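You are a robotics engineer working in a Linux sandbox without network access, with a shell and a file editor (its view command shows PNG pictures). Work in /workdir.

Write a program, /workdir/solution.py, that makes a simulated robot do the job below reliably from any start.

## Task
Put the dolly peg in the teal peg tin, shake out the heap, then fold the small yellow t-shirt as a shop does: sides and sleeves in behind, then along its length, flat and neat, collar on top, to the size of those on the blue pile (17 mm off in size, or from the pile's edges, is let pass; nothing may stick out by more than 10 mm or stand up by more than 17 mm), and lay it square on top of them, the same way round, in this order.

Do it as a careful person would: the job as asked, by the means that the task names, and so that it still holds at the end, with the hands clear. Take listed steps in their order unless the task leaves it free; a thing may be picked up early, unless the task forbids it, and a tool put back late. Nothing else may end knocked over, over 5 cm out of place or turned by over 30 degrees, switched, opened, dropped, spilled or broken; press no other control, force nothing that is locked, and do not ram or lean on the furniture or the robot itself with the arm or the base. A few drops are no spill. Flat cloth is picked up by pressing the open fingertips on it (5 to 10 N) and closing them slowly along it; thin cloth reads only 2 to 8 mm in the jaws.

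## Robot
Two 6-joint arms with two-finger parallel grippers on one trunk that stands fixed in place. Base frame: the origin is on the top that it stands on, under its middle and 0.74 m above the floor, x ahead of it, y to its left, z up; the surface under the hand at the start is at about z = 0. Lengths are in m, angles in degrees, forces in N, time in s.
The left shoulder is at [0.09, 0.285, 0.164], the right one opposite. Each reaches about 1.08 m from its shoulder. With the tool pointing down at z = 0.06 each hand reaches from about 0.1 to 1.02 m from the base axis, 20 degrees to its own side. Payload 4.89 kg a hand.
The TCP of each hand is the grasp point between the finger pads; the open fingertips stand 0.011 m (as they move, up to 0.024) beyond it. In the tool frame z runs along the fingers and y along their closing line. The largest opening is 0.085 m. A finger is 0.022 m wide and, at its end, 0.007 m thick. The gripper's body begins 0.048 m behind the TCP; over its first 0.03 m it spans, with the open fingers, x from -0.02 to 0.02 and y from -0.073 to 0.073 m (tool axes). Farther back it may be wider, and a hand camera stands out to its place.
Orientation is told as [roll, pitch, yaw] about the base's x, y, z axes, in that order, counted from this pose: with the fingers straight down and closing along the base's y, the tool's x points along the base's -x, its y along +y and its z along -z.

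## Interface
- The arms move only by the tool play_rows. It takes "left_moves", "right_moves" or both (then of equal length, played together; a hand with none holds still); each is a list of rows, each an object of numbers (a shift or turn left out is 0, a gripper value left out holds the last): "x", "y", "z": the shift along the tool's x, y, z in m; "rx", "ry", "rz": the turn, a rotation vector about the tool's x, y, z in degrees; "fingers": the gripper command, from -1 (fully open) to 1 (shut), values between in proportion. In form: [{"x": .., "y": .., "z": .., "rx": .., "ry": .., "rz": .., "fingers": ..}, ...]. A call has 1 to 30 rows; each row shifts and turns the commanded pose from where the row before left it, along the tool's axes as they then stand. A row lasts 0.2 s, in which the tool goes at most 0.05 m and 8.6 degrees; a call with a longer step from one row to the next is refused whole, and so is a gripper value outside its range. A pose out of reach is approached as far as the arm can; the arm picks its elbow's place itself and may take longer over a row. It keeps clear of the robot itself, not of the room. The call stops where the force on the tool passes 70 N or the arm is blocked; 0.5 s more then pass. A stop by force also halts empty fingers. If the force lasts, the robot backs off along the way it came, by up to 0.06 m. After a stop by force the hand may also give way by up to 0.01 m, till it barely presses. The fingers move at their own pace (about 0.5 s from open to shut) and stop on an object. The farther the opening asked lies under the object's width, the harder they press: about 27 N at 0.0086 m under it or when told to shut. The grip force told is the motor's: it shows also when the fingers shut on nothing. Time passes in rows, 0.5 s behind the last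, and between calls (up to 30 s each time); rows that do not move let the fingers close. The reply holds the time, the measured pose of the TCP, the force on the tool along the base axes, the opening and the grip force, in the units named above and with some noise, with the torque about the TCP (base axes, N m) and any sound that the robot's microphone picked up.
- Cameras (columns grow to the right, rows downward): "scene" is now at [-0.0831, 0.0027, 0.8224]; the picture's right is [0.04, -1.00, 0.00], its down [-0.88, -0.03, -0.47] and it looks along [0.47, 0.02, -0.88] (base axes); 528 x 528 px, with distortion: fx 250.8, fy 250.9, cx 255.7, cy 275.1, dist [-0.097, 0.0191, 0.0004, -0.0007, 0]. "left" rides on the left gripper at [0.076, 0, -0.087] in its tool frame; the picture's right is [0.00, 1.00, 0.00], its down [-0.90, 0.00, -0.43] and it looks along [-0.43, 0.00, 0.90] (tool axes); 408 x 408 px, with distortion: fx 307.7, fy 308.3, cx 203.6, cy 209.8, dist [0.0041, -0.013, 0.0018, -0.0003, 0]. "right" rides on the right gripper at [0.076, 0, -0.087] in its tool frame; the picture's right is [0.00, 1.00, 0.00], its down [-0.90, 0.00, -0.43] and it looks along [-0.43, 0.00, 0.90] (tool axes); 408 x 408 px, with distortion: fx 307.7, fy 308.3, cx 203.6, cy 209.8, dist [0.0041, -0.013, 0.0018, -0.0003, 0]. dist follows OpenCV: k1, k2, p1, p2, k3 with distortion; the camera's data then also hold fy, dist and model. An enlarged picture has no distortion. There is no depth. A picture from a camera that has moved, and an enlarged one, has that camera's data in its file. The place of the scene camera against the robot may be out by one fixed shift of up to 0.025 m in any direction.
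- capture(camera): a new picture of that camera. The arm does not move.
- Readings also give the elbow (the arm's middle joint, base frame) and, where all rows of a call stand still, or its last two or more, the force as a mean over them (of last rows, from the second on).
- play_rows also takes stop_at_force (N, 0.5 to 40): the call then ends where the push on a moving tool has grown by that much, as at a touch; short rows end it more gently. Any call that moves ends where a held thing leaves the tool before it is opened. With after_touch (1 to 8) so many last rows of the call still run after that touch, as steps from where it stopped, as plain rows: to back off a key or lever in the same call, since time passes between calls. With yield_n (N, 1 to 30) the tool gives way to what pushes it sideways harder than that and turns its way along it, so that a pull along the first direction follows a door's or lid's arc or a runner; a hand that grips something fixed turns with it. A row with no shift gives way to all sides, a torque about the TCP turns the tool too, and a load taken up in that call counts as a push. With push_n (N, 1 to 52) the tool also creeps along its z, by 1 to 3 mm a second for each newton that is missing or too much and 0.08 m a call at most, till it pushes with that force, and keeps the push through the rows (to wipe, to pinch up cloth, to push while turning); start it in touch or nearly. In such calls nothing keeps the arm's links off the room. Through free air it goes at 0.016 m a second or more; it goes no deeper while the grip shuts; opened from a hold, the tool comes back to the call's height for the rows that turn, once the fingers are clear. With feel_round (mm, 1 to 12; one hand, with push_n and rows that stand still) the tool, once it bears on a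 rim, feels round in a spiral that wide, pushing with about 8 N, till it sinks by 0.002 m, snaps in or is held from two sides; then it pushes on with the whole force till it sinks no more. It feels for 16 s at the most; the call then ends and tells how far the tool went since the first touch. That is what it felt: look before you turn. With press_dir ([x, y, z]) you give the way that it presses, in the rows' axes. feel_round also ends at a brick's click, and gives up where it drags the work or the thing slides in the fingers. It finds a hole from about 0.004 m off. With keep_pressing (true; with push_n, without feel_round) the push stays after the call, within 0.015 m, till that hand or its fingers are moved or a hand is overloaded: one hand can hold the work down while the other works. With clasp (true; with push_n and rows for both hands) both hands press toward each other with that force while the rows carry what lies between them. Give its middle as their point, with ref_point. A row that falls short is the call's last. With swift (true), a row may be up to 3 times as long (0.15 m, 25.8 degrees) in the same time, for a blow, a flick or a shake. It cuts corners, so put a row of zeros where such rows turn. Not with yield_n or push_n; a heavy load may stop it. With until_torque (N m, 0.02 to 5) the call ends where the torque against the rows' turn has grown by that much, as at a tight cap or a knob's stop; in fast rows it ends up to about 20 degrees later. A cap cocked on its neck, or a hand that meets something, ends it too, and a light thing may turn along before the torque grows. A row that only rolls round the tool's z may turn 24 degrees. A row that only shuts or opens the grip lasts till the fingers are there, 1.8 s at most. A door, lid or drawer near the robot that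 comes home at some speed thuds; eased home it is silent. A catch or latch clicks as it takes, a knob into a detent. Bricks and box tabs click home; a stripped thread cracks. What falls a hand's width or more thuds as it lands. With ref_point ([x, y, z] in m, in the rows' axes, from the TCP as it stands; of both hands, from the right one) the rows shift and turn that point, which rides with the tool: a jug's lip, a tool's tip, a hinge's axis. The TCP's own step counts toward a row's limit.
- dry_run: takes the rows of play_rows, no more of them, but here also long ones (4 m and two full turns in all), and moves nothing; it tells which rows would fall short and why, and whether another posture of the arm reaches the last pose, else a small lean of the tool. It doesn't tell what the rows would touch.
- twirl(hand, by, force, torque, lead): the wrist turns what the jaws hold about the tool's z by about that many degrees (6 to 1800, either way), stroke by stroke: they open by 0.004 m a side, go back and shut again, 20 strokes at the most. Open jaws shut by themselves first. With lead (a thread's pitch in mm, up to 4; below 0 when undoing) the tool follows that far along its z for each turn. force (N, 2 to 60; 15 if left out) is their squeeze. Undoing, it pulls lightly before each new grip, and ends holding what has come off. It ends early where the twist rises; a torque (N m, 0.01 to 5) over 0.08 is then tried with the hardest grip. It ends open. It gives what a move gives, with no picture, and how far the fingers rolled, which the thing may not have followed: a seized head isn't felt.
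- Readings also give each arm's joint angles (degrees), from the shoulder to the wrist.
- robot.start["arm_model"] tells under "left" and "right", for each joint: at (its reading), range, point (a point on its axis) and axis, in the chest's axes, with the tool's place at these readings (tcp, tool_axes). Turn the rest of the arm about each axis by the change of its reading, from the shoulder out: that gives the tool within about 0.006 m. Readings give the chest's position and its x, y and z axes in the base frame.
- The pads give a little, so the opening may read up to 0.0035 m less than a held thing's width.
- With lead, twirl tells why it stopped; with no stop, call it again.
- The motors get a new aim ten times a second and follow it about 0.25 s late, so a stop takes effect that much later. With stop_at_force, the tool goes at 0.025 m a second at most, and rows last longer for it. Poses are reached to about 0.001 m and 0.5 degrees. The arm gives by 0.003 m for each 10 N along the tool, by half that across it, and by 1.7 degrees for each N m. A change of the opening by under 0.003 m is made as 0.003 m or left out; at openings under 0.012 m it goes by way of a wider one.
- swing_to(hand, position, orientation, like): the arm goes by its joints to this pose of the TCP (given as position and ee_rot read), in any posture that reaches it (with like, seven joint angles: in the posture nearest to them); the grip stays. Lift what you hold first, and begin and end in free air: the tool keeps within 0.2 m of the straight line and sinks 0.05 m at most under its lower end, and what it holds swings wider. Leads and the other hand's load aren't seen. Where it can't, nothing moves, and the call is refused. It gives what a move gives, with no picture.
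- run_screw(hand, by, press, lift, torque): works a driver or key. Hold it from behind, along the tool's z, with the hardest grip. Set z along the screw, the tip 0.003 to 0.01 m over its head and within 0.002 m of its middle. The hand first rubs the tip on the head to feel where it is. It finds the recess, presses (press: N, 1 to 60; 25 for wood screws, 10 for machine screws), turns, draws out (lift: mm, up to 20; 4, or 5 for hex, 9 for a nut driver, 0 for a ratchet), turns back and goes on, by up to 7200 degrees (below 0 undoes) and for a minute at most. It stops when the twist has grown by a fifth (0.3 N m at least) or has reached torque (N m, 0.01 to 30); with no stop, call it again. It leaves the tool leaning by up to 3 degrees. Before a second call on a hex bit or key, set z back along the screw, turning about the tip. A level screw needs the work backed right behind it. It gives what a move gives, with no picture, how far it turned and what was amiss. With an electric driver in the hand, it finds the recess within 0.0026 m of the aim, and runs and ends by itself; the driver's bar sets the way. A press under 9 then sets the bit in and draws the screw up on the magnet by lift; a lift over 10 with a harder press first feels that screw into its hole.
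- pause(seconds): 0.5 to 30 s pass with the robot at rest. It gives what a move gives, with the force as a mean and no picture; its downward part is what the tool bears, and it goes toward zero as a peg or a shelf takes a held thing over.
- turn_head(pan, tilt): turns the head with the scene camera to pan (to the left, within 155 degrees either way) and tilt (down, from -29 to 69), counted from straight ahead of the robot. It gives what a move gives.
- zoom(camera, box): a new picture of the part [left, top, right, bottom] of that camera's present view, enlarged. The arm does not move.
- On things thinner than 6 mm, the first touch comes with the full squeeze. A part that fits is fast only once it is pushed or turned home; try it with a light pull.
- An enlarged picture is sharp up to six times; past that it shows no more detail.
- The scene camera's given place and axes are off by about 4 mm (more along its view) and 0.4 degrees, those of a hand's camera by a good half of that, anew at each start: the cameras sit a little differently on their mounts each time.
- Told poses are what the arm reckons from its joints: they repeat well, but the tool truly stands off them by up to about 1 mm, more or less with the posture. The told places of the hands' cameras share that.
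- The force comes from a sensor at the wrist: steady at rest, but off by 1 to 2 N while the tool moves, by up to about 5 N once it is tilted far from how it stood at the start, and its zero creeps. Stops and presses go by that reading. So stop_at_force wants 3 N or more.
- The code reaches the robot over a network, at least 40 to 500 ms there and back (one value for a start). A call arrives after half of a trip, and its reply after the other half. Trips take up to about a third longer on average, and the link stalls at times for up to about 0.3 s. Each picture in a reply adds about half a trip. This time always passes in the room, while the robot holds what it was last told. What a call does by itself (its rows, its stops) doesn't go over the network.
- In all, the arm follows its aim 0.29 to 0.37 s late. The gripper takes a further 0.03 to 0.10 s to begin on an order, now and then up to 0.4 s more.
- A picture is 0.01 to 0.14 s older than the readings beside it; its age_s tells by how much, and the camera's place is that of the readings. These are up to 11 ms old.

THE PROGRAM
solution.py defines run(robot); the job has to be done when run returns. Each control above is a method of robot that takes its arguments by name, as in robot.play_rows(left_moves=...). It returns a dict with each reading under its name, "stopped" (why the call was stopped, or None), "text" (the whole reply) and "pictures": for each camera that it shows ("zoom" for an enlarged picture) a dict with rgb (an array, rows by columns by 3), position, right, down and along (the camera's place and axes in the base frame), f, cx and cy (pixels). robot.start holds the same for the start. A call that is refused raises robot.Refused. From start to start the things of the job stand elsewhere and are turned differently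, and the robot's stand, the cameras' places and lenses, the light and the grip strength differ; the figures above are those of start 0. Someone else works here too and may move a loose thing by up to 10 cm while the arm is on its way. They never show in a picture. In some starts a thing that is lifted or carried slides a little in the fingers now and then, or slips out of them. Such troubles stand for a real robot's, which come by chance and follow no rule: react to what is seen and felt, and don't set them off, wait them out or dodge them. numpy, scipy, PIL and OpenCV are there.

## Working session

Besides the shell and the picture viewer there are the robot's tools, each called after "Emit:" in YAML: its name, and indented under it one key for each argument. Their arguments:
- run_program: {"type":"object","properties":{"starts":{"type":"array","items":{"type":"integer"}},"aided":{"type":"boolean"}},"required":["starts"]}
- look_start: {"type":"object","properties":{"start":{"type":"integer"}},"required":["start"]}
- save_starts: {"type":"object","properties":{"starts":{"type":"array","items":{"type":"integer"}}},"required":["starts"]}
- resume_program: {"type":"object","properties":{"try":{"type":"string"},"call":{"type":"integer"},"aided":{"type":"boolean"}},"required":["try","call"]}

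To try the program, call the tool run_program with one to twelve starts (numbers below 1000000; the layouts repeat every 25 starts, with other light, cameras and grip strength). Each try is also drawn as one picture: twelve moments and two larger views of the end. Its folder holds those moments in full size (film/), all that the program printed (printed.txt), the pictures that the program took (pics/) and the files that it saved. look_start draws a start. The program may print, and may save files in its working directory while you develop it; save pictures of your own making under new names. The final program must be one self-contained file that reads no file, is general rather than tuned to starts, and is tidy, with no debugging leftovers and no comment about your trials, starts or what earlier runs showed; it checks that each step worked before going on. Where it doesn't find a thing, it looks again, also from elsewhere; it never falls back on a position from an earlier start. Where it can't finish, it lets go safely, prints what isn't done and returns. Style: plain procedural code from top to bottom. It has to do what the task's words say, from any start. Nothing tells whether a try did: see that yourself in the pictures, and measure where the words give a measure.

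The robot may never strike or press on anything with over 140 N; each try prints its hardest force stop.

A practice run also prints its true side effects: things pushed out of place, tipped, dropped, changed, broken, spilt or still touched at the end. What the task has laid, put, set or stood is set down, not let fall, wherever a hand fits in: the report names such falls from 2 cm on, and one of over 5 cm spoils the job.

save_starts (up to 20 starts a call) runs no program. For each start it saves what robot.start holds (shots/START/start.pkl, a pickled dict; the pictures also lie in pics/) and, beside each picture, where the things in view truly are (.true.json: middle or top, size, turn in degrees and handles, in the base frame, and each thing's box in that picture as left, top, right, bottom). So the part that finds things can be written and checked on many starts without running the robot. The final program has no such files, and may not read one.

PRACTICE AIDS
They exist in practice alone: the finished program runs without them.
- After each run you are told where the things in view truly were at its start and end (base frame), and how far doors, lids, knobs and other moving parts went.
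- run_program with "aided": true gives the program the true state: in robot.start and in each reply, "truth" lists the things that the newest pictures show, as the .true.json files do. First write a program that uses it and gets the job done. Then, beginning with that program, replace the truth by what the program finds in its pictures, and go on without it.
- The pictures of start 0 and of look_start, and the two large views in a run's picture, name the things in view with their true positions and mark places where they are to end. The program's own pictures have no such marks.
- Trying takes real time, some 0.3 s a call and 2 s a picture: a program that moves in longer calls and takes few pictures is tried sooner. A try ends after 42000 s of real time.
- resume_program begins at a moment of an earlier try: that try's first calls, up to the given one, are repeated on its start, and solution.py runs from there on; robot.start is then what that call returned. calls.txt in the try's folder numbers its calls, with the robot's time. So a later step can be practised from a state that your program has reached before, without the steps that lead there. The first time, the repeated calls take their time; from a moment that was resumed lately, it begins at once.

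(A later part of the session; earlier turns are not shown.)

```bash
cd /workdir && cat p4_cloth.py
```

```text
# ---------------------------------------------------------------- handling cloth

LENGTH = 0.428          # of the shirt, from the tips of the collar to the hem
HALF_BODY = 0.153
HALF_SHIRT = [(0.012, 0.012), (0.033, 0.008), (0.052, 0.0), (0.064, 0.013), (0.133, 0.045), (0.19, 0.08),
              (0.243, 0.12), (0.19, 0.195), (HALF_BODY, 0.183), (HALF_BODY, LENGTH)]
FOLDED_WIDTH, FOLDED_LENGTH = 0.189, 0.229
HALF_STRIP = HALF_SHIRT[:4] + [(FOLDED_WIDTH / 2, 0.027), (FOLDED_WIDTH / 2, LENGTH)]
HALF_PACKET = HALF_STRIP[:5] + [(FOLDED_WIDTH / 2, FOLDED_LENGTH)]
SHIRT, STRIP, PACKET = (rim(joined(half, half)) for half in (HALF_SHIRT, HALF_STRIP, HALF_PACKET))
FOLDED_ONCE = {1: rim(joined(HALF_STRIP, HALF_SHIRT)), -1: rim(joined(HALF_SHIRT, HALF_STRIP))}
SPREAD = rim(np.array([(-0.03, -0.04), (0.27, 0.09), (0.27, 0.34), (-0.03, 0.47)]))
PILE_TOP = 0.042
AIRY = np.array([0.47, 0.0])        # over the free middle of the table
OVERVIEW = (0.445, 0.0), 0.63, 18


def holds(hand):
    return opening(hand) > 0.0012


def check_hold(*hands):
    if not all(holds(hand) for hand in hands):
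        raise Trouble('the cloth is not in the fingers')


def slide_of(s, still):
    """How far the hand goes along its closing line as it shuts, so that the finger toward that direction stands still."""
    return 0.5 * s[6] * np.round(tool_axes(s)[:2, 1] @ still)


def poised(s, still, thickness):
    """The open hand just over the cloth, before a pinch that is to end at the stance."""
    line, start = tool_axes(s)[:, 1], s.copy()
    start[:3] += [0, 0, max(thickness, (s[6] + 0.007) * abs(line[2])) + 0.005] - slide_of(s, still) * line
    return start


def pinch(robot, grips, others=None, thickness=0.003, least=0.0012, curl=0):
    """Presses the open fingertips on the cloth and closes them along it, till each hand has at least so much of it.

    A grip is a stance and a direction: the finger on that side stays on the stance's place and the other one
    comes to it, so that the cloth on that side is not pulled along. With no direction both fingers move."""
    travel(robot, {**(others or {}), **{hand: poised(*grip, thickness) for hand, grip in grips.items()}})
    for attempt in range(3):
        rows = {}
        for hand, (s, still) in grips.items():
            miss = tool_axes(s).T @ (poised(s, still, thickness) - standing(hand))[:3] + [0, 0, 0.005]
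            slide = {'y': float(slide_of(s, still) / 4)}
            rows[hand] = [dict(zip('xyz', miss.tolist())), {'z': 0.0}, {'z': 0.0}, {'z': 0.0}, slide]
            closing = row_between(s, varied(s, lean=s[4:6] + curl / 3 * still)) + [0, slide['y'], 0, 0, 0, 0]
            rows[hand] += [dict(as_row(closing), fingers=fingers(s[6] * part)) for part in (0.75, 0.5, 0.25)] + [{'fingers': 1.0}]
        stopped = play(robot, rows, push_n=7)['stopped']
        for hand, (s, _) in grips.items():
            NOW['aim'][hand] = varied(s, width=0)
        move(robot, {hand: [varied(s, z=s[2] + 0.012, width=0)] for hand, (s, _) in grips.items()})
        say('GRIP', attempt, least, [(hand, round(s[6], 3), opening(hand)) for hand, (s, _) in grips.items()])
        grips = {hand: (varied(s, s[:2] + 0.004 * still, width=s[6] + 0.008), still)
                 for hand, (s, still) in grips.items() if stopped or opening(hand) < least}
        if not grips:
            return
        starts = {hand: poised(*grip, thickness) for hand, grip in grips.items()}
        move(robot, {hand: [varied(standing(hand), z=s[2] - 0.004, width=0.02), varied(s, z=s[2] - 0.004), s] for hand, s in starts.items()})
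    raise Trouble('the fingers do not get hold of the cloth')


def spot_within(mask, corner):
    return corner + 0.018 * inward_from(mask, corner)


def survey(robot, others=None):
    """Picture of the work place from above, with the shirt's mask and the room round it."""
    travel(robot, {'left': viewpoint(*OVERVIEW), **(others or {})})
    pic = picture(robot, 'left')
    view = top_view(pic)
    mask = shirt_mask(view)
    return pic, mask, free_room(view, mask)


def shake(robot, stances):
    bobs = (-0.08, -0.08, 0.01, 0.01, -0.08, -0.08, 0, 0)
    move(robot, {hand: [varied(s, z=s[2] + bob) for bob in bobs] for hand, s in stances.items()}, step=0.14, swift=True)


def find_shirt(robot):
    """The place where the shirt is widest, with its mask."""
    for hand, xy in (('left', (0.2, 0.17)), ('left', (0.42, 0)), ('right', (0.25, -0.25)), ('right', (0.45, -0.4)), ('left', (0.4, 0.35))):
        travel(robot, {hand: viewpoint(xy, 0.52, 8)})
        mask = shirt_mask(top_view(picture(robot, hand), 0.03))
        if area(mask) > 0.008:
            depth = ndimage.distance_transform_edt(mask)
            cells = np.argwhere(depth > 0.6 * depth.max())
            return to_xy(cells[np.argmin(np.linalg.norm(cells - cells.mean(0), axis=1))])
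    raise Trouble('the shirt is nowhere to be seen')


def hoist(robot):
    """Takes the top of the heap, shakes it out and trails it over the free part of the table."""
    spot = find_shirt(robot)
    say('HEAP', spot.round(3))
    travel(robot, {'left': stance(spot, 0.08, 0, 0.04)}, 0.14)
    for z in (0.07, 0.052, 0.034, 0):
        move(robot, {'left': [stance(spot, z, 0, 0.04)]}, stop_at_force=3)
        if NOW['reply']['stopped'] or not z:
            pinch(robot, {'left': (varied(standing('left'), width=0.04), np.zeros(2))})
        else:
            move(robot, {'left': [stance(spot, z, 0, 0)]})
        if holds('left'):
            break
    high, end = stance((0.5, 0.14), 0.47, 0, 0), stance((0.52, -0.3), 0.012, 0, 0)
    move(robot, {'left': [stance(spot + 0.04 * unit(AIRY - spot), 0.26, 0, 0), high]})
    shake(robot, {'left': high})
    check_hold('left')
    move(robot, {'left': [end, varied(end, width=0.05)]})


def bar(middle, z, line, lean=(0.0, 0.0), splay=0.0):
    """The taut line between the hands: its middle, height, direction to the left hand, and how the hands lean."""
    return np.array([middle[0], middle[1], z, line, lean[0], lean[1], splay], float)


def end_of(b, hand, span):
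    pitch, roll = SIDE[hand] * b[6] - b[4:6] @ heading(b[3]), b[4:6] @ heading(b[3] + 90)
    return leaning(b[:2] + SIDE[hand] * span / 2 * heading(b[3]), b[2] + 0.011 * np.sin(np.radians(abs(pitch))), b[3], pitch, roll, 0)


def ways_along(route, span, turns=None):
    return turned({hand: [end_of(b, hand, span) for b in route] for hand in HANDS}, turns or dict.fromkeys(HANDS, 0))


def turned(ways, turns):
    return {hand: [varied(s, yaw=s[3] + turns[hand]) for s in way] for hand, way in ways.items()}


def easy_turns(ways):
    """Turns of the hands against the line that point their cameras apart, if the wrists allow it."""
    turns = {'left': 180, 'right': 0}
    for hand, way in turned(ways, turns).items():
        rolls = np.unwrap([wrist_roll(hand, s) for s in way], period=360)
        turns[hand] += 180 * (np.abs(rolls).max() > 160)
    return turns


def all_in_reach(robot, ways, width=0.04, still=(0, 0)):
    """Whether the hands can pinch at the start of their ways and follow them."""
    return in_reach(robot, {hand: over(hand, poised(varied(way[0], width=width), still, 0)) + way for hand, way in ways.items()})


def line_between(spots):
    gap = spots['left'] - spots['right']
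    return (spots['left'] + spots['right']) / 2, (bearing(gap) + 90) % 360 - 90, np.linalg.norm(gap)


def left_first(a, b):
    """Whether the first of two spots is the one for the left hand."""
    outward = sum(unit((a + b) / 2 - [0.06, 0.42 * side]) for side in (1, -1))
    return wrapped(bearing(a - b) - bearing(outward)) > 0


def shared_out(pair, to_left):
    return dict(zip(HANDS, pair if to_left else pair[::-1]))


def places(room, points, angles, ample, handled):
    """For each direction of the collar the pose in which the points have most room, the best first.

    The handled points are kept within the reach of both arms."""
    middles = np.stack(np.mgrid[0.36:0.62:0.01, -0.14:0.18:0.01], -1).reshape(-1, 2)
    found = []
    for rank, angle in enumerate(angles):
        necks, frame = middles + LENGTH / 2 * heading(angle), frame_of((0, 0, angle))
        clear = value_at(room, necks[:, None] + points @ frame).min(1)
        reach = np.linalg.norm(np.abs(necks[:, None] + handled @ frame) - [0.06, -0.42], axis=2).max(1)
        scores = np.minimum(clear, ample) - 0.05 * np.linalg.norm(middles - AIRY, axis=1) - 0.002 * rank - 0.4 * np.maximum(reach - 0.77, 0)
        if clear[np.argmax(scores)] > -0.01:
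            found.append((scores.max(), np.r_[necks[np.argmax(scores)], angle]))
    say('places', [(round(s, 3), p.round(2).tolist()) for s, p in found])
    return [pose for _, pose in sorted(found, key=lambda f: -f[0])]


def stroked(way, onward, length=0.036):
    """The way, and then: the fingers open, stroke the cloth that they held out flat, and rise."""
    last = varied(way[-1], width=0.03)
    away = varied(last, last[:2] + length * onward, last[2] + 0.001, lean=last[4:6] - onward * (onward @ last[4:6]))
    return way + [last, last, away, varied(away, z=away[2] + 0.04)]


def put_down(robot, ways, step):
    """Follows stroked ways, and makes sure that the cloth was held until the fingers opened."""
    move(robot, {hand: way[:-4] for hand, way in ways.items()}, step=step)
    check_hold(*HANDS)
    move(robot, {hand: way[-4:] for hand, way in ways.items()}, step=0.025)


def plan_trail(robot, spots, layings, depth, longest, leans):
    """The first of the layings that the arms can do, with the routes of the line between the hands up and down.

    A laying is the shirt's pose to be, the line's middle at the end and the way that it goes."""
    middle, line, _ = line_between(spots)
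    for target, end, onward in layings:
        rise = [bar(middle, z, line) for z in (0.0, 0.06)] + [bar((middle + AIRY) / 2, 0.65 * depth, line)]
        rise += [bar(AIRY, depth + 0.01, angle) for angle in np.linspace(line, target[2], 2 + int(abs(line - target[2]) // 35))[1:]]
        for lean in leans:
            path = ((depth + 0.02, depth, 25), (depth - 0.08, depth - 0.11, 25), (0.015, 0.028, lean), (0, 0.028, lean), (0, 0.012, lean))
            fall = [bar(end - back * onward, z, target[2], -by * onward) for back, z, by in path]
            turns = easy_turns(ways_along(rise + fall, longest))
            ways = ways_along(rise[:1] + rise[2:] + fall[:2] + fall[-1:], longest + 0.01, turns)
            if all_in_reach(robot, {hand: stroked(way, onward, 0.055) for hand, way in ways.items()}):
                return target, onward, rise, fall, turns
    raise Trouble('the hands cannot reach all the way with the shirt')


def trail_out(robot, spots, layings, depth, longest=None, leans=(25, 8), holding=None):
    """Pinches the shirt at two spots, lifts it by the line between them and trails it out on the table.

    It hangs so deep; where a longest span is given it is drawn taut first. A hand may be holding its spot already."""
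    span = line_between(spots)[2]
    target, onward, rise, fall, turns = plan_trail(robot, spots, layings, depth, longest or span, leans)
    width, least = (0.04, 0.0012) if longest else (0.046, 0.0027)
    grips = {hand: (varied(way[0], width=width), np.zeros(2)) for hand, way in ways_along(rise, span, turns).items() if hand not in (holding or {})}
    pinch(robot, grips, holding, least=least)
    move(robot, ways_along(rise[1:], span, turns))
    check_hold(*HANDS)
    if longest:
        move(robot, ways_along(rise[-1:], longest + 0.04, turns), step=0.005, stop_at_force=3)
        span = np.linalg.norm((standing('left') - standing('right'))[:2]) - 0.01
    else:
        span += 0.004
    snap(robot, 'hang')
    put_down(robot, {hand: stroked(way, onward, 0.045) for hand, way in ways_along(fall, span, turns).items()}, 0.045)
    return target


def spread(robot, mask, room, corner):
    """Lays the shirt out between a corner and the end farthest from it; unless that lies free, it is hung out first."""
    far = farthest(corners_of(mask), room, [corner])
    pair, holding = (spot_within(mask, far), spot_within(mask, corner)), None
    if np.linalg.norm(far - corner) > 0.45:
        spots = shared_out(pair, left_first(*pair))
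    else:
        grip = stance(pair[1], 0, easy_yaw('right', pair[1], bearing(pair[1] - corner)), 0.04)
        pinch(robot, {'right': (grip, np.zeros(2))})
        high, held = stance((0.47, 0.09), 0.53, 90, 0, (12, 15)), stance((0.55, -0.53), 0.05, 90, 0)
        move(robot, {'right': [varied(grip, (grip[:2] + high[:2]) / 2, 0.22, width=0), high, held]})
        check_hold('right')
        holding = {'right': held}
        pic, mask, room = survey(robot, holding)
        spots = {'left': spot_within(mask, farthest(outline(mask), room, [held[:2]])), 'right': held[:2]}
        keep('trail', top_view(pic), [spots['left']])
    targets = places(room, SPREAD[0][::6], (148, 142, 154, 135), 0.02, np.array([(0.15, LENGTH / 2)]))
    trail_out(robot, spots, [(t, on_table(t, (0, LENGTH / 2)), -frame_of(t)[0]) for t in targets], 0.29, 0.49, (5,), holding)


def hem_corner(pose, mask, side):
    edge = outline(mask)
    return edge[np.argmax(on_shirt(pose, edge) @ [side, 1])]


def lay_open(robot, pose, mask, room, side, flip):
    """Lifts the shirt by the shoulder and the hem's corner of one side and trails it out, turned over if asked."""
    edge = outline(mask)
    top = edge[np.argmin(np.linalg.norm(edge - on_table(pose, (side * 0.133, 0.045)), axis=1))]
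    spots = {'left': top + 0.018 * frame_of(pose)[1], 'right': spot_within(mask, hem_corner(pose, mask, side))}
    held = -side if flip else side
    points = SHIRT[0][held * SHIRT[0][:, 0] < 0.18][::6]
    targets = places(room, points, (110, 100, 120, 90, 130, 80), 0.04, np.array([(0, LENGTH / 2)]))
    trail_out(robot, spots, [(t, on_table(t, (held * 0.128, 0.235)), held * frame_of(t)[0]) for t in targets], 0.385, 0.38)


def fold_first_side(robot, pose, mask, room, side):
    """Lifts the open shirt, front up, along one fold, so that this side drops behind, and trails it out front down."""
    half = FOLDED_WIDTH / 2 - 0.0025
    corner = on_shirt(pose, hem_corner(pose, mask, side))
    spots = {'left': on_table(pose, (side * half, 0.046)), 'right': on_table(pose, corner - [side * (HALF_BODY - half + 0.007), 0.015])}
    points = np.vstack([FOLDED_ONCE[-side][0][::6], STRIP[0][::6] - [0, 0.03]])
    targets = places(room, points, (135, 125, 145, 115, 105), 0.025, STRIP[0][::6])
    return trail_out(robot, spots, [(t, on_table(t, (-side * (half - 0.02), 0.229)), -side * frame_of(t)[0]) for t in targets], 0.335)


def fold_over(robot, edges, goals, inward, width, gap, thickness, landing, least, curl=0):
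    """Takes two places on the cloth's edge from outside and carries them over to their goals.

    The outer fingers begin a gap beyond the edge; the thickness is the cloth's there, the landing its height at the goals."""
    to_left = left_first(*edges)
    line = bearing(inward) + 90 * np.sign(wrapped(bearing(edges[0] - edges[1]) - bearing(inward))) * (1 if to_left else -1)
    tilt = np.degrees(thickness / width)
    splays = (0, 10, 18) if np.linalg.norm(edges[0] - edges[1]) > 0.2 else (6, 12, 18, 26)
    for splay, heel in sorted(((splay, heel) for splay in splays for heel in (0, 8, -8, 16, -16)), key=lambda c: c[0] + abs(c[1])):
        ways = {}
        for hand, (edge, goal) in shared_out(list(zip(edges, goals)), to_left).items():
            start, end = edge + (width - gap) * inward, goal - (width - gap) * inward
            radius = np.linalg.norm(end - start) / 2
            arc = ((0, 0, tilt), (0.05, 0.25 * radius + 0.008, tilt), (0.5, 0.85 * radius + landing / 2, 0),
                   (0.9, 0.25 * radius + landing + 0.006, -25), (1, landing + 0.008, -25))
            route = [bar(start + part * (end - start), z, line, lean * inward + heel * heading(line), splay) for part, z, lean in arc]
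            ways[hand] = stroked([end_of(b, hand, 0) for b in route], inward)
        ways = turned(ways, easy_turns(ways))
        if all_in_reach(robot, ways, width + 0.02, inward):
            break
    else:
        raise Trouble('the hands cannot reach all the way through the fold')
    say('splay', splay, 'heel', heel)
    pinch(robot, {hand: (varied(way[0], width=width), inward) for hand, way in ways.items()}, thickness=thickness, least=least, curl=curl)
    snap(robot, 'pinched')
    put_down(robot, {hand: way[1:] for hand, way in ways.items()}, 0.03)


def edges_of(pose, mask, levels, axis=1):
    """Least and greatest u of the cloth at each level of v; with axis 0 the other way round."""
    uv = on_shirt(pose, outline(mask))
    found = [uv[np.abs(uv[:, axis] - level) < 0.004, 1 - axis] for level in levels]
    return np.array([(f.min(), f.max()) if len(f) else (np.nan, np.nan) for f in found])


def fold_second_side(robot, pose, mask, side):
    """Folds the open side over by its sleeve and its hem's corner, to the pile's width from the first fold."""
    levels = np.arange(0.05, 0.41, 0.02)
    first = np.polyfit(levels, edges_of(pose, mask, levels)[:, int(side < 0)], 1)
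    uv = on_shirt(pose, outline(mask))
    corner = on_shirt(pose, hem_corner(pose, mask, side))
    hem = corner[1] - 0.016
    spots = np.array([uv[np.argmax(side * uv[:, 0])], (edges_of(pose, mask, [hem])[0, int(side > 0)], hem)])
    creases = np.polyval(first, spots[:, 1]) + side * (FOLDED_WIDTH - np.array([0.007, 0.017]))
    goals = np.c_[2 * creases - spots[:, 0] + side * 0.004, spots[:, 1]]
    say('spots', spots.round(3).tolist(), 'goals', goals.round(3).tolist())
    fold_over(robot, on_table(pose, spots), on_table(pose, goals), -side * frame_of(pose)[0], 0.028, 0.004, 0.003, 0.006, 0.0012)


def fold_hem_up(robot, pose, mask):
    """Folds the strip along its length: the hem goes to just below the shoulders."""
    sides = edges_of(pose, mask, [LENGTH - 0.03])[0]
    across = sides + [0.02, -0.02]
    middle = edges_of(pose, mask, [0.05, 0.07, 0.09]).mean()
    spots = np.c_[across, edges_of(pose, mask, across, 0)[:, 1]]
    goals = np.c_[across - across.mean() + middle, [0.028, 0.028]]
    say('spots', spots.round(3).tolist(), 'goals', goals.round(3).tolist())
    fold_over(robot, on_table(pose, spots), on_table(pose, goals), -frame_of(pose)[1], VAR['w3'], 0.005, 0.005, 0.01, 0.0027, VAR['curl'])


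def lay_on_pile(robot, pose, mask, pile):
    """Lifts the folded shirt by its shoulders and its hem together and trails it onto the pile, which turns its front up.

    Both hands heel by the same angle all the way, so that the right arm's shoulder stays clear of the pile."""
    width, thickness = VAR['w4'], 0.009
    across = edges_of(pose, mask, [0.05, 0.07]).mean(0) + [0.02, -0.02]
    level = edges_of(pose, mask, across, 0)[:, 0].mean() - 0.006 + width
    length = edges_of(pose, mask, across * 0.7, 0)[:, 1].mean()
    span, down, onward = np.ptp(across), frame_of(pose)[1], -frame_of(pile)[1]
    line, last_line = pose[2] % 360 - 90, pile[2] + 90
    hang, end = length - level, level + (FOLDED_LENGTH - length) / 2
    high, near, tilt = PILE_TOP + hang + 0.04, end + hang + VAR['early'], np.degrees(thickness / width)
    say('across', across.round(3), 'level %.3f length %.3f' % (level, length))
    steps = [(on_table(pose, (across.mean(), v)), z, line, lean) for v, z, lean in ((level, 0, tilt), (level + 0.01, 0.04, tilt), (length - 0.02, hang + 0.015, 0))]
    steps += [(AIRY - [0.05, 0.04], high, (line + last_line) / 2, 0), (on_table(pile, (0, 0)), high, last_line, 0)]
    steps += [(on_table(pile, (0, near)), high - 0.015, last_line, 10)] * 3
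    for part, height, lean in ((0, 1.03, 10), (0.15, 0.98, 16), (0.36, 0.81, 26), (0.62, 0.55, 38), (0.85, 0.3, 50), (1, 0.024 / hang, 56)):
        steps += [(on_table(pile, (0, near + part * (end - near))), PILE_TOP + height * hang, last_line, lean * VAR['pitch'])]
    steps += [(on_table(pile, (0, end - by)), PILE_TOP + z, last_line, 56 * VAR['pitch']) for by, z in ((0, 0.024), (0, 0.024), (0.06, 0.03), (0.07, 0.08))]
    for heel, splay in [(heel, splay) for heel in (0, 10, 18, 26, 34) for splay in (3, 10, 18)]:
        route = [bar(xy, z, angle, (1 if k < 3 else -1) * lean * heading(angle - 90) - heel * heading(angle), splay) for k, (xy, z, angle, lean) in enumerate(steps)]
        ways = {hand: way[:-4] + [varied(s, width=0.024) for s in way[-4:]] for hand, way in ways_along(route, span).items()}
        ways = turned(ways, easy_turns(ways))
        clear = arm_heading('right', ways['right'][8]) > 15 or heel > 25
        if clear and all_in_reach(robot, {hand: [way[k] for k in (0, 2, 3, 4, 8, 11, 13, 17)] for hand, way in ways.items()}, width, down):
            break
    else:
        raise Trouble('the hands cannot reach all the way to the pile')
    say('splay', splay, 'heel', heel)
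    pinch(robot, {hand: (varied(way[0], width=width), down) for hand, way in ways.items()}, thickness=thickness, least=0.0045)
    move(robot, {hand: way[1:5] for hand, way in ways.items()}, step=0.04)
    check_hold(*HANDS)
    snap(robot, 'carry')
    put_down(robot, {hand: way[5:] for hand, way in ways.items()}, 0.03)
```

```bash
cd /workdir && cat p3_shirt.py && cat dev.py
```

```text
def true_camera(robot, pic, mask):
    """Sees the shirt from the same place with the camera upside down: half of the difference is the mount's error."""
    seen = to_xy(np.argwhere(mask)).mean(0)
    move(robot, {'left': [viewpoint(*OVERVIEW, True)]})
    middle = (seen + to_xy(np.argwhere(shirt_mask(top_view(picture(robot, 'left'))))).mean(0)) / 2
    axes = np.array([pic[name] for name in ('right', 'down', 'along')])
    rays = [axes @ unit(np.r_[xy, 0] - pic['position']) for xy in (middle, seen)]
    say('MOUNT', (middle - seen).round(4))
    if np.linalg.norm(middle - seen) < 0.012:
        NOW['mount']['left'] = Rotation.from_rotvec(np.cross(*rays)).as_matrix()


def free_room(view, mask):
    """Distance from each place to the nearest other thing or edge of the table; below zero beyond that."""
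    bg, gr, light = ratios(view)
    bare = (np.abs(bg - 1) < 0.15) & (np.abs(gr - 1) < 0.1) & (light > 0.45)
    labels, _ = ndimage.label(~largest(ndimage.binary_closing(bare | grown(mask, 6), iterations=2)))
    taken = (labels > 0) & (np.bincount(labels.ravel())[labels] * CELL ** 2 > 0.002)
    return CELL * (ndimage.distance_transform_edt(~taken) - ndimage.distance_transform_edt(taken))


def fitted(shape, mask):
    """Pose of the shape on the mask, how well each of its points lies and how well all of it does."""
    u, v = np.abs(shape[0]).T
    worth = np.where(v < 0.21, np.where((u < 0.075) & (v < 0.1), 2.0, 1.0), 0.45)
    pose, good = find_pose(shape, rim(outline(mask)), worth)
    return pose, good, good @ worth / worth.sum()


def parts(good, side):
    """How well the parts of the shirt's outline lie, with those of one side."""
    u, v = SHIRT[0].T * [[side], [1]]
    where = {'neck': (np.abs(u) < 0.07) & (v < 0.03), 'hem': (v > 0.425) & (u > 0), 'shoulder': (u > 0.07) & (u < 0.135) & (v < 0.06),
             'sleeve': u > 0.16, 'flank': (u > 0.15) & (v > 0.2) & (v < 0.42)}
    return {name: float(good[points].mean()) for name, points in where.items()}


def front_shows(pic, pose):
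    """Whether the seam of a deep neckline runs below the back of the collar."""
    uv = np.stack(np.mgrid[-90:90, 0:110], -1) / 1000
    px = project(pic, np.dstack([on_table(pose, uv), np.full(uv.shape[:2], 0.004)]))
    shade = np.log(cv2.remap(np.ascontiguousarray(pic['rgb']), px[..., 0], px[..., 1], cv2.INTER_LINEAR)[..., :2].sum(2) + 10.0)
    uu, mixed, vv = (ndimage.gaussian_filter(shade - shade.mean(), 1.3, order) for order in ((2, 0), (1, 1), (0, 2)))
    grain = np.median(np.abs(uu[40:140, 35:]) + np.abs(vv[40:140, 35:]))
    shift, half, depth, skew = (a.reshape(-1, 1) for a in np.mgrid[-8:9:2, 45:66:3, 30:90:1.5, -12:13:4])
    t = np.linspace(-0.85, 0.85, 60)
    drop = (1 - t ** 2) ** 0.7
    u, v = 90 + shift + half * t + skew * drop, 14 + depth * drop
    du, dv = np.gradient(u, axis=1), np.gradient(v, axis=1)
    i, j = np.round(u).astype(int), np.round(v).astype(int)
    dark = (uu[i, j] * dv ** 2 - 2 * mixed[i, j] * du * dv + vv[i, j] * du ** 2) / (du ** 2 + dv ** 2) / grain
    seam = np.clip(dark, -1, 5).reshape(-1, 3, 20).mean(2).min(1).max()
    say('SEAM %.2f' % seam)
    return seam > 1.2


def side_to_take(pose, good, score, mask):
    """The side whose shoulder and hem's corner both lie free, or 0; the collar has to lie toward the left hand."""
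    found = [(0, 0)]
    for side in (1, -1):
        fit, corner = parts(good, side), on_shirt(pose, hem_corner(pose, mask, side)) * [side, 1]
        known = score > 0.42 or score > 0.36 and fit['neck'] > 0.4
        if known and -15 < wrapped(pose[2]) < 165 and 0.04 < corner[0] < 0.22 and 0.3 < corner[1] < 0.47:
            found.append((fit['shoulder'] + fit['sleeve'], side))
    return max(found)[1]


def look_at(robot, hand, xy, size, z, shift=0.0, reverse=False):
    """Enlarged picture of a square of that size from nearly straight above, and the table's colour in it."""
    height = min(size + 0.1, 0.62)
    slant = max(0, np.degrees(np.arctan((xy[0] - 0.25 - 0.3 * (0.95 - height)) / height)))
    travel(robot, {hand: viewpoint(xy + [0, shift], height, slant, reverse)})
    pic = picture(robot, hand)
    return close_up(robot, hand, pic, np.r_[xy, z], size), table_white(top_view(pic))


def relief(pics, xy, base):
    """Heights of those places over the base: where two pictures taken side by side show the same there."""
    greys = [np.log(pic['rgb'][..., :2].sum(2, dtype=np.float32) + 10) for pic in pics]
    weaves = [cv2.GaussianBlur(grey, (0, 0), 1) - cv2.GaussianBlur(grey, (0, 0), 6) for grey in greys]
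    levels, match = np.arange(-0.004, 0.07, 0.001), []
    for z in levels:
        pixels = [project(pic, np.dstack([xy, np.full(xy.shape[:2], base + z)])) for pic in pics]
        a, b = (cv2.remap(weave, px[..., 0], px[..., 1], cv2.INTER_LINEAR) for weave, px in zip(weaves, pixels))
        ab, aa, bb = (cv2.GaussianBlur(product, (0, 0), 2) for product in (a * b, a * a, b * b))
        match.append(cv2.GaussianBlur(ab / np.sqrt(aa * bb + 1e-12), (0, 0), 2.5))
    return np.where(np.max(match, 0) > 0.6, levels[np.argmax(match, 0)], np.nan)


def misfit(shape, pose, mask):
    """The widest gap between the shirt's outline and the shape's."""
    gaps = spatial.distance.cdist(on_shirt(pose, outline(mask)), shape[0])
    return max(gaps.min(0).max(), gaps.min(1).max())


def find_pile(robot):
    """Pose of the top shirt of the pile: the mean of two views with the camera either way up."""
    for xy in ((0.22, -0.21), (0.3, -0.35), (0.3, -0.05)):
        travel(robot, {'right': viewpoint(xy, 0.48)})
        mask = pile_mask(top_view(picture(robot, 'right'), 0.033), None)
        if area(mask) < 0.02:
            continue
        fits = []
        for reverse in (True, False):
            zoom, white = look_at(robot, 'right', outline(mask).mean(0), 0.32, 0.033, 0, reverse)
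            fits.append(fitted(PACKET, pile_mask(top_view(zoom, 0.033), white)))
        change = np.r_[fits[1][0][:2] - fits[0][0][:2], wrapped(fits[1][0][2] - fits[0][0][2])]
        say('PILE', fits[0][0].round(4), change.round(4), fits[0][2], fits[1][2])
        if min(fit[2] for fit in fits) > 0.6 and (np.abs(change) < [0.015, 0.015, 5]).all():
            pose = fits[0][0] + change / 2
            return np.r_[pose[:2], wrapped(pose[2])]
    raise Trouble('the blue pile is nowhere to be seen')


import time, traceback
LOG = open("log.txt", "w")
VAR = {}
def say(*a):
    print(*a, file=LOG, flush=True)
def start_id(robot):
    T = {0: (0.5716, 0.3984), 1: (0.6022, 0.3664), 2: (0.5525, 0.3899), 3: (0.5689, 0.2973), 4: (0.5522, 0.4323), 5: (0.4442, 0.4156), 6: (0.453, 0.4144), 7: (0.4917, 0.3953), 8: (0.623, 0.4898), 9: (0.5048, 0.3463), 10: (0.4682, 0.3079), 11: (0.4797, 0.2914)}
    p = robot.start['left_position']
    return min(T, key=lambda k: abs(T[k][0] - p[0]) + abs(T[k][1] - p[1]))
def truth(word):
    return [t for t in NOW['reply'].get('truth', []) if word in t['name']]
def tr():
    NOW['truth'] = NOW['reply'].get('truth')
    for t in truth('yellow'):
        say('   TRUTH', {k: v for k, v in t.items() if k not in ('name', 'box')})
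def trace(r, hands):
    say('  t=%.1f' % r['time_s'], *['%s %s %s w=%.4f F=%s' % (h[0], r[h + '_position'], [round(a) for a in r[h + '_ee_rot']], r[h + '_grip_width'], r[h + '_ft_force']) for h in hands], (r['stopped'] or '')[:200],
        *[l[:300] for l in r['text'].split('\n') if not l.startswith(('time_s', 'left_', 'right_', 'chest', 'head pan', 'left joints', 'right joints', 'stopped'))])
COUNT = [0]
def store(pic, zoom, kind):
    import pickle
    COUNT[0] += 1
    pickle.dump(dict(pic=pic, zoom=zoom, kind=kind, truth=NOW.get('truth')), open('d%02d_%s.pkl' % (COUNT[0], kind), 'wb'))
def keep(name, img, marks=(), pose=None, good=None, shape=None):
    shape = SHIRT if shape is None else shape
    im = np.ascontiguousarray(img[..., ::-1])
    for p in marks:
        cv2.circle(im, tuple(int(v) for v in to_cell(p[:2])[::-1]), 4, (0, 0, 255), 1)
    COUNT[0] += 1
    say('KEEP', COUNT[0], name)
    if pose is not None:
        for p, g in list(zip(on_table(pose, shape[0]), np.ones(len(shape[0])) if good is None else good))[::3]:
            i, j = np.clip(np.round(to_cell(p)).astype(int), 0, 678); im[i, j] = (0, int(200 * g), int(255 * (1 - g)))
    cv2.imwrite('v%02d_%s.png' % (COUNT[0], name), im[::-1, ::-1])
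def snap(robot, name):
    a, b = standing('left'), standing('right')
    p = (a[:3] + b[:3]) / 2 - [0, 0, 0.1 if a[2] > 0.2 else 0]
    z = close_up(robot, 'scene', robot.start['pictures']['scene'], p, 0.6 if name == 'hang' else 0.45)
    COUNT[0] += 1
    cv2.imwrite('s%02d_%s.png' % (COUNT[0], name), z['rgb'][..., ::-1])
def kept(pic, name):
    COUNT[0] += 1
    cv2.imwrite('z%02d_%s.png' % (COUNT[0], name), pic['rgb'][..., ::-1])
    store(pic, None, name)
```

```bash
cd /workdir && cat e.py && cat p5_peg.py && cat tmp/t.py && cat mock.py
```

```text
def let_go(robot):
    """Lowers what the hands hold onto the free part of the table and opens them."""
    shut = {hand: standing(hand) for hand in HANDS if opening(hand) < 0.015}
    if shut:
        middle = np.mean([s[:3] for s in shut.values()], 0)
        shift = (AIRY - middle[:2]) * (middle[2] > 0.1)
        ways = {hand: [varied(s, s[:2] + shift, z, width=width) for z, width in ((s[2], 0), (min(s[2], 0.03), 0), (min(s[2], 0.03), 0.05))] for hand, s in shut.items()}
        for way in (ways, {hand: [varied(s, width=0.05)] for hand, s in shut.items()}):
            try:
                return move(robot, way)
            except Trouble:
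                pass

def report(pose, mask, name):
    e = edges_of(pose, mask, np.arange(0.04, 0.42, 0.04))
    uv = on_shirt(pose, outline(mask))
    say('PROFILE', name, np.round(pose, 3).tolist(), 'lo', np.round(e[:, 0] * 1000), 'hi', np.round(e[:, 1] * 1000), 'v', np.round(uv[:, 1].min() * 1000), np.round(uv[:, 1].max() * 1000))

def seen(robot, shape, pose, size, name, z=0.004, hand='left', stereo=False):
    middle = on_table(pose, (shape[0].max(0) + shape[0].min(0)) / 2)
    zoom, white = look_at(robot, hand, middle, size, z)
    view = top_view(zoom, z)
    mask = shirt_mask(view, white)
    found, good, score = fitted(shape, mask)
    if abs(wrapped(found[2] - pose[2])) > 30:
        found, good = settle_pose(shape, rim(outline(mask)), pose)
    say('SEEN', name, 'score %.2f' % score, 'off', np.round(on_shirt(pose, found[:2]), 3), round(wrapped(found[2] - pose[2]), 1))
    keep(name, view, pose=found if hand == 'left' else pose, good=good, shape=shape); kept(dict(zoom, white=white), name); report(found if hand == 'left' else pose, mask, name)
    if stereo:
        store(look_at(robot, hand, middle, size, z, 0.09)[0], None, name + 'B')
    return found, mask

def late():
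    if NOW['reply']['time_s'] > VAR['cap']:
        raise SystemExit('late')

def open_up(robot):
    opens, spreads, heaped = 0, 0, VAR.pop('heaped')
    while True:
        late()
        try:
            if heaped:
                say('== hoist')
                hoist(robot)
            heaped = True
            away = [standing(h)[:2] for h in HANDS]
            pic, view, mask = survey(robot)
            if 'left' not in NOW['mount']:
                true_camera(robot, pic, mask)
            room = free_room(view, mask)
            pose, good, score = fitted(SHIRT, mask)
            side = side_to_take(pose, good, score, mask)
            p = parts(good, side or 1)
            say('FIT', np.round(pose, 3).tolist(), 'score %.2f area %.4f' % (score, area(mask)), side, {n: round(g, 2) for n, g in p.items()})
            keep('fit', view, pose=pose, good=good)
            zoom = close_up(robot, 'left', pic, np.r_[on_table(pose, (0, 0.04)), 0], 0.2) if side else None
            store(pic, zoom, 'fit')
            up = side and front_shows(zoom, pose)
            if up and area(mask) > 0.115 and min(p.values()) > (0.68, 0.68, 0.55, 0.4, 0.3)[min(opens, 4)]:
                pose, mask = seen(robot, SHIRT, pose, 0.56, 'open')
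                say('== first', side)
                heaped = False
                return fold_first_side(robot, pose, mask, side, room)
            elif side:
                opens += 1
                say('== open', side)
                say('target', lay_open(robot, pose, mask, side, not up, room))
            else:
                spreads += 1
                hull = cv2.convexHull(outline(mask).astype(np.float32))[:, 0].astype(float)
                corner = hull[np.argmax(np.min([np.linalg.norm(hull - p, axis=1) for p in away], 0))]
                say('== spread', corner)
                spread_by_corners(robot, mask, corner)
            heaped = False
        except Trouble as e:
            say('TROUBLE', e)
            let_go(robot)

def pat(robot, pile):
    for u in (0.07, 0, -0.07):
        s = stance(on_table(pile, (u, 0.205)), PILE_TOP + 0.045, 0, 0.02, (-10, -15))
        travel(robot, {'right': s}, 0.1) if u > 0 else move(robot, {'right': [s]})
        move(robot, {'right': [varied(s, z=PILE_TOP)]}, stop_at_force=6)
        robot.pause(seconds=1)
        move(robot, {'right': [s]})

def job(robot):
    pose, held = open_up(robot)
    pose, mask = seen(robot, FOLDED_ONCE[held], pose, 0.54, 'once')
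    say('== second')
    fold_second_side(robot, pose, mask, -held)
    pose, mask = seen(robot, STRIP, pose, 0.5, 'strip', 0.008, stereo=True)
    say('== hem')
    fold_hem_up(robot, pose, mask)
    pile = find_pile(robot)
    say('== pile', pile.round(4), truth('blue'))
    pose, mask = seen(robot, PACKET, pose, 0.32, 'packet', 0.014, stereo=True)
    lay_on_pile(robot, pose, mask, pile)
    seen(robot, PACKET, pile, 0.32, 'end', PILE_TOP + 0.014, 'right', True)
    if VAR['pat']:
        pat(robot, pile)
        seen(robot, PACKET, pile, 0.32, 'endpat', PILE_TOP + 0.014, 'right', True)

def run(robot):
    heard(robot.start)
    k = int(round(robot.start['left_position'][0] * 10000)); say('key', k, time.time())
    VAR.update(w=(0.046, 0.04)[k % 3 == 0], early=(0.012, 0.004)[k % 2], pitch=(1, 0.7)[k // 2 % 2], pat=k // 4 % 2, cap=330)
    say(VAR)
    try:
        put_peg_away(robot)
        while True:
            VAR['heaped'] = True
            try:
                job(robot)
            except Trouble as e:
                say('FAILED', e); print('FAILED', str(e)[:100])
                let_go(robot)
            if NOW['reply']['time_s'] > 260:
                break
    except (Trouble, robot.Refused, SystemExit) as e:
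        say('FAILED', e); print('FAILED', str(e)[:100])
    except Exception:
        say(traceback.format_exc()); print('CRASH')
    say(time.time())


# ---------------------------------------------------------------- the peg

PEG_LENGTH, PEG_WIDTH = 0.099, 0.016
TIN_SIZE, TIN_HEIGHT = np.array([0.075, 0.135]), 0.04
TIN = rim(TIN_SIZE / 2 * [(1, 1), (-1, 1), (-1, -1), (1, -1)])
NEAR_VIEWS = (((0.06, -0.13), 0.4, -10), ((0.08, -0.06), 0.42, -22), ((0.06, -0.2), 0.4, -10), ((0.2, -0.2), 0.55, 0))


def patches(mask, least):
    """The places of the cells of each patch of the mask that has at least that area."""
    labels, _ = ndimage.label(mask)
    return [to_xy(np.argwhere(labels == 1 + k)) for k in np.nonzero(np.bincount(labels.ravel())[1:] * CELL ** 2 > least)[0]]


def wood_patches(pic, z, brightness, least):
    bg, gr, light = ratios(top_view(pic, z))
    wood = ndimage.binary_opening((bg < 0.87) & (bg > 0.5) & (gr < 1.0) & (light > brightness))
    return patches(ndimage.binary_closing(wood, iterations=2), least)


def teal_places(pic):
    bg, gr, light = ratios(top_view(pic, 0.7 * TIN_HEIGHT))
    teal = ndimage.binary_opening((gr > 1.4) & (bg < 1.12) & (bg > 0.75) & (light > 0.05), iterations=2)
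    return np.vstack(patches(teal, 0.0004) + [np.zeros((0, 2))])


def find_peg(pic):
    """Middle and direction of the peg; its size in the picture tells whether it lies on the table or on something."""
    for brightness in (0.4, 0.55, 0.7):
        found = []
        for z, doubt in ((PEG_WIDTH / 2, 0), (PILE_TOP + PEG_WIDTH / 2, 0.006)):
            for points in wood_patches(pic, z, brightness, 0.0007):
                middle, size, angle = cv2.minAreaRect(points.astype(np.float32))
                miss = np.sort(size) + CELL - [PEG_WIDTH, PEG_LENGTH]
                if np.abs(miss).max() < 0.01 and len(points) * CELL ** 2 > 0.65 * size[0] * size[1]:
                    found.append((abs(miss[1]) + doubt, np.r_[middle, z], angle + 90 * (size[1] > size[0])))
        if found:
            return min(found, key=lambda f: f[0])[1:]
    return None


def find_tin(pic):
    """Pose of the tin: its middle and the direction of its length that points to the robot's left."""
    teal = teal_places(pic)
    if len(teal) * CELL ** 2 < 0.004:
        return None
    pose, good = find_pose(TIN, rim(cv2.convexHull(teal.astype(np.float32))[:, 0].astype(float)), np.ones(len(TIN[0])))
    say('   tin', pose.round(3), good.mean().round(2))
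    return np.r_[pose[:2], pose[2] % 180] if good.mean() > 0.5 else None


def share_within(tin, points, margin):
    return (np.abs(on_shirt(tin, points)) < TIN_SIZE / 2 + margin).all(1).mean() if len(points) else 0


def look_for_peg(robot):
    """The tin and the peg; no peg, if it lies in the tin."""
    for view in NEAR_VIEWS:
        travel(robot, {'right': viewpoint(*view)})
        pic = picture(robot, 'right')
        kept(pic, 'near')
        tin = find_tin(pic)
        if tin is None:
            continue
        if any(share_within(tin, points, 0) > 0.95 for points in wood_patches(pic, 0.012, 0.15, 0.0005)):
            return tin, None
        peg = find_peg(pic)
        if peg:
            return tin, peg
    raise Trouble('the peg or its tin is nowhere to be seen')


def carried(grip, rest):
    """The peg's way: out from the mast and the table's edge, and round."""
    out = varied(grip, [max(grip[0], rest[0]) + 0.04, (grip[1] + rest[1]) / 2], 0.11, width=0)
    return [varied(grip, z=0.1, width=0), out, varied(rest, z=0.1, width=0)]


def plan_for_peg(robot, peg, tin):
    """Stances that hold the peg level on the table and in the tin; the hand leans along it, clear of the robot."""
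    along = peg[1] + 180 * (heading(peg[1]) @ [1, -0.3] < 0)
    for pitch, offset in ((22, 0.012), (22, 0.02), (10, 0.02), (0, 0.022), (32, 0.026)):
        grips = [leaning(peg[0][:2] + offset * heading(yaw), peg[0][2] - 0.003 + 0.0002 * abs(roll), yaw, pitch, roll, 0.036)
                 for yaw in (along, along + 180) for roll in (0, 10, -10, 18)]
        rests = [leaning(tin[:2] + offset * heading(yaw), 0.009, yaw, pitch, roll, 0)
                 for yaw in (tin[2], tin[2] + 180) for roll in (0, 10, -10, 18)]
        for grip in grips:
            if in_reach(robot, {'right': [varied(grip, z=0.11), grip]}):
                for rest in rests:
                    if in_reach(robot, {'right': carried(grip, rest) + [rest]}):
                        say('PLAN', pitch, offset, grip.round(3).tolist(), rest.round(3).tolist())
                        return grip, rest, offset
    raise Trouble('the hand cannot reach the peg and the tin')


def holds_peg():
    return NOW['reply']['right_finger_force'] > 5 and 0.005 < opening('right') < PEG_WIDTH + 0.006


def take_peg(robot, peg, tin):
    """Follows the peg till it lies still under the hand, and grips it."""
    for attempt in range(3):
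        grip, rest, offset = plan_for_peg(robot, peg, tin)
        travel(robot, {'right': varied(grip, z=grip[2] + 0.1)})
        expected, peg = peg, find_peg(picture(robot, 'right'))
        say('hover', expected, peg)
        if not peg:
            break
        if np.linalg.norm(peg[0] - expected[0]) < 0.01 and abs(wrapped(2 * (peg[1] - expected[1]))) < 12:
            grip[:3] += peg[0] - expected[0]
            move(robot, {'right': [varied(grip, z=max(grip[2], TIN_HEIGHT) + 0.01)]})
            move(robot, {'right': [grip]}, stop_at_force=5)
            move(robot, {'right': [varied(standing('right'), width=0)]})
            if holds_peg():
                return grip, rest, offset
            break
    raise Trouble('the peg is not in the fingers')


def allow_for_slide(pic, rest, offset):
    """The stance shifted by as much as the end of the peg shows it to have slid in the fingers."""
    hand = standing('right')
    line = np.r_[hand[:2], bearing(-np.cross(tool_axes(hand)[:, 1], [0, 0, -1]))]
    uv = on_shirt(line, np.vstack(wood_patches(pic, hand[2] + 0.003, 0.15, 0.00004) + [np.zeros((0, 2))]))
    reach = uv[np.abs(uv[:, 0]) < 0.009, 1]
    slide = reach.max() - PEG_LENGTH / 2 - offset if len(reach) else 0
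    say('slide %.3f' % slide, line.round(3))
    return varied(rest, rest[:2] + np.clip(slide, -0.06, 0.025) * heading(line[2]))


def set_peg_down(robot, rest, anyway):
    """Lowers the peg till it is there or touches something, and lets it go if it is there."""
    move(robot, {'right': [varied(rest, z=0.07, width=0)]})
    move(robot, {'right': [varied(rest, width=0)]}, stop_at_force=3)
    free = varied(standing('right'), width=0.028)
    if anyway or free[2] < rest[2] + 0.01:
        move(robot, {'right': [free, free, varied(free, z=0.11)]}, step=0.025)


def carry_peg(robot, tin, grip, rest, offset):
    """Lays the held peg in the tin; where the tin has gone or the peg does not go in, it is laid back."""
    move(robot, {'right': carried(grip, rest)}, step=0.03)
    pic = picture(robot, 'right')
    kept(pic, 'overtin')
    if share_within(tin, teal_places(pic), 0.012) > 0.93:
        set_peg_down(robot, allow_for_slide(pic, rest, offset), False)
    if holds_peg():
        move(robot, {'right': [varied(standing('right'), z=0.1)] + carried(grip, rest)[1::-1]}, step=0.03)
        set_peg_down(robot, allow_for_slide(picture(robot, 'right'), grip, offset), True)


def put_peg_away(robot):
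    for attempt in range(7):
        tin, peg = look_for_peg(robot)
        if not peg:
            return
        try:
            carry_peg(robot, tin, *take_peg(robot, peg, tin))
        except Trouble as e:
            say('TROUBLE', e)
            if holds_peg():
                set_peg_down(robot, varied(standing('right'), z=0.006), True)
    raise Trouble('the peg is not in the tin')
import sys,os; sys.path.insert(0,'/workdir'); os.chdir('/workdir')
from mock import *
import solution as S
os.chdir('tmp')
def scene(poly):
    m=poly_map(poly); m[566:]=40
    cv2.fillPoly(m,[((np.array([(0.11,-0.3),(0.34,-0.3),(0.34,-0.1),(0.11,-0.1)])-[-0.12,-0.75])/0.0015)[:,::-1].astype(np.int32)],(90,130,190))
    cv2.fillPoly(m,[((np.array([(0.35,0.28),(0.6,0.28),(0.6,0.5),(0.35,0.5)])-[-0.12,-0.75])/0.0015)[:,::-1].astype(np.int32)],(150,125,90))
    return m
T=S.SHIRT[0]; P=np.array([0.41,0.2,110])
def clip(P,lo,hi,vmax=1): return S.on_table(P,np.c_[np.clip(T[:,0],lo,hi),np.minimum(T[:,1],vmax)])
def after(name,f):
    g=getattr(S,name)
    def h(robot,*a):
        r=g(robot,*a); robot.maps=[f(r,a)]; return r
    setattr(S,name,h)
if hasattr(S,'job'):
    after('hoist',lambda r,a:scene([(0.5,-0.27),(0.45,0.0),(0.6,0.02)]))
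    after('spread_by_corners',lambda r,a:saved('../runs/010_start2/v03_c.png'))
    after('lay_open',lambda r,a:scene(clip(r[0],*sorted((r[1]*.153,-r[1])))))
    after('fold_first_side',lambda r,a:scene(S.on_table(r[0],S.FOLDED_ONCE[r[1]][0])))
    after('fold_second_side',lambda r,a:scene(S.on_table(a[0],S.STRIP[0])))
    after('fold_hem_up',lambda r,a:scene(S.on_table(a[0],S.PACKET[0])))
    S.front_shows=lambda *a: True
    S.put_peg_away=lambda r:None
    S.find_pile=lambda r:np.array([0.33,-0.22,2.])
    after('lay_on_pile',lambda r,a:scene(S.on_table(a[2],S.PACKET[0])))
os.chdir('..')
for k in map(int,sys.argv[1:]):
    S.NOW['aim']={}
    M=Mock(k,[scene([(0.5,-0.27),(0.45,0.0),(0.6,0.02)])]); os.chdir('tmp'); S.run(M); os.chdir('..'); print(k,M.t,M.bad)
"""Kinematics-only stand-in: checks reach and row limits, draws scripted top views."""
import numpy as np, cv2, pickle, sys
from scipy.spatial.transform import Rotation as Rot
R0=np.diag([-1.,1,-1])
def arm(hand,p,R):
    s=1 if hand=='left' else -1
    W=p-0.242*R[:,2]-np.array([0.06,0.42*s,0.164])
    rho=np.hypot(W[0],W[1])
    if rho<0.135: return None
    a=np.arctan2(W[1],W[0])+s*np.arcsin(0.127/rho)
    u=np.array([np.cos(a),np.sin(a),0]); n=np.array([-u[1],u[0],0])
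    ax=np.cross(R[:,2],n); ax/=np.linalg.norm(ax)
    P=W-0.1*ax
    return np.hypot(P@u,P[2]), np.degrees(a)
class Mock:
    class Refused(Exception): pass
    def __init__(s,k,maps):
        s.start=pickle.load(open(f'shots/{k}/start.pkl','rb'))
        import json
        s.truth=json.load(open(f'shots/{k}/pics/000_scene.true.json'))['things']; s.start['truth']=s.truth
        s.p={h:np.array(s.start[h+'_position']) for h in ('left','right')}
        s.R={h:R0.copy() for h in s.p}; s.w={h:0.085 for h in s.p}; s.t=0; s.maps=maps; s.i=0; s.bad=0
    def reply(s,**kw):
        r=dict(stopped=None,text='',time_s=s.t,pictures={},truth=s.truth)
        for h in s.p:
            r[h+'_position']=[round(float(v),4) for v in s.p[h]]; r[h+'_ee_rot']=list(map(float,Rot.from_matrix(s.R[h]@R0).as_euler('xyz',degrees=True)))
            r[h+'_grip_width']=max(s.w[h],0.005); r[h+'_ft_force']=[0,0,0]; r[h+'_finger_force']=25.
        r.update(kw); return r
    def play_rows(s,left_moves=None,right_moves=None,**kw):
        rows={h:v for h,v in (('left',left_moves),('right',right_moves)) if v}
        n={len(v) for v in rows.values()}; assert len(n)==1 and max(n)<=30,n
        k=3 if kw.get('swift') else 1; opened=False; worst={}
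        for i in range(max(n)):
            for h,v in rows.items():
                r=v[i]; assert all(type(x) in (float,int) for x in r.values()),r
                d=np.array([r.get(c,0) for c in 'xyz']); w=np.array([r.get('r'+c,0) for c in 'xyz'])
                assert np.linalg.norm(d)<=0.05*k+1e-9 and np.linalg.norm(w)<=(24 if abs(w[0])+abs(w[1])<1e-9 else 8.6*k)+1e-9,r
                s.p[h]=s.p[h]+s.R[h]@d; s.R[h]=s.R[h]@Rot.from_rotvec(w,degrees=True).as_matrix()
                if 'fingers' in r:
                    new=(1-r['fingers'])/2*0.085; opened|=s.w[h]<0.002 and new>0.01; s.w[h]=new
                a=arm(h,s.p[h],s.R[h])
                if a is None or a[0]>0.81 or a[0]<0.13: worst[h]=('REACH',h,s.p[h].round(3),a)
                elif abs((np.degrees(np.arctan2(-s.R[h][1,0],-s.R[h][0,0]))-a[1]+180)%360-180)>165 and s.R[h][2,2]<-0.6: worst[h+'j']=('J6',h,s.p[h].round(3),a)
            Wl,Wr=(s.p[h]-0.242*s.R[h][:,2] for h in ('left','right'))
            if (Wl-Wr)[1]<0.1 and np.linalg.norm((Wl-Wr)[:2])<0.22 or (Wl-Wr)[1]<-0.1: worst['x']=('ARMS',s.p['left'].round(2),s.p['right'].round(2))
        for v in worst.values(): print('!!',round(s.t,1),*v); s.bad+=1
        s.t+=0.2*max(n)+0.8; s.i+=opened
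        return s.reply()
    def dry_run(s,**kw): return dict(text='every row is in reach',stopped=None,pictures={})
    def pause(s,seconds): s.t+=seconds; return s.reply()
    def turn_head(s,**kw): return s.reply()
    def cam(s,c):
        if c=='scene': return dict(s.start['pictures']['scene'])
        R=s.R[c]
        return dict(position=s.p[c]+R@[0.076,0,-0.087],right=R@[0,1,0],down=R@[-0.9025,0,-0.4307],along=R@[-0.4307,0,0.9025],f=307.7,cx=203.6,cy=209.8)
    def draw(s,p,n=408):
        v,u=np.mgrid[0:n,0:n]; d=p['along']+((u-p['cx'])/p['f'])[...,None]*p['right']+((v-p['cy'])/p['f'])[...,None]*p['down']
        X=p['position']+d*(-p['position'][2]/np.minimum(d[...,2],-1e-3))[...,None]
        m=s.maps[min(s.i,len(s.maps)-1)]
        p['rgb']=cv2.remap(m,((X[...,1]+0.75)/0.0015).astype('f4'),((X[...,0]+0.12)/0.0015).astype('f4'),1); return p
    def capture(s,camera):
        p=s.cam(camera); return s.reply(pictures={camera:p if camera=='scene' and s.i==0 else s.draw(p,528 if camera=='scene' else 408)})
    def zoom(s,camera,box):
        p=s.cam(camera); n=528 if camera=='scene' else 408; k=n/(box[2]-box[0]); p.pop('dist',None); p.pop('fy',None)
        p.update(f=p['f']*k,cx=(p['cx']-box[0])*k,cy=(p['cy']-box[1])*k); return s.reply(pictures={'zoom':s.draw(p,n)})
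def poly_map(poly):
    m=np.full((680,950,3),200,np.uint8)
    cv2.fillPoly(m,[((np.array(poly)-[-0.12,-0.75])/0.0015)[:,::-1].astype(np.int32)],(210,160,60)); return m
def saved(f): return np.ascontiguousarray(cv2.imread(f)[::-1,::-1,::-1])
```

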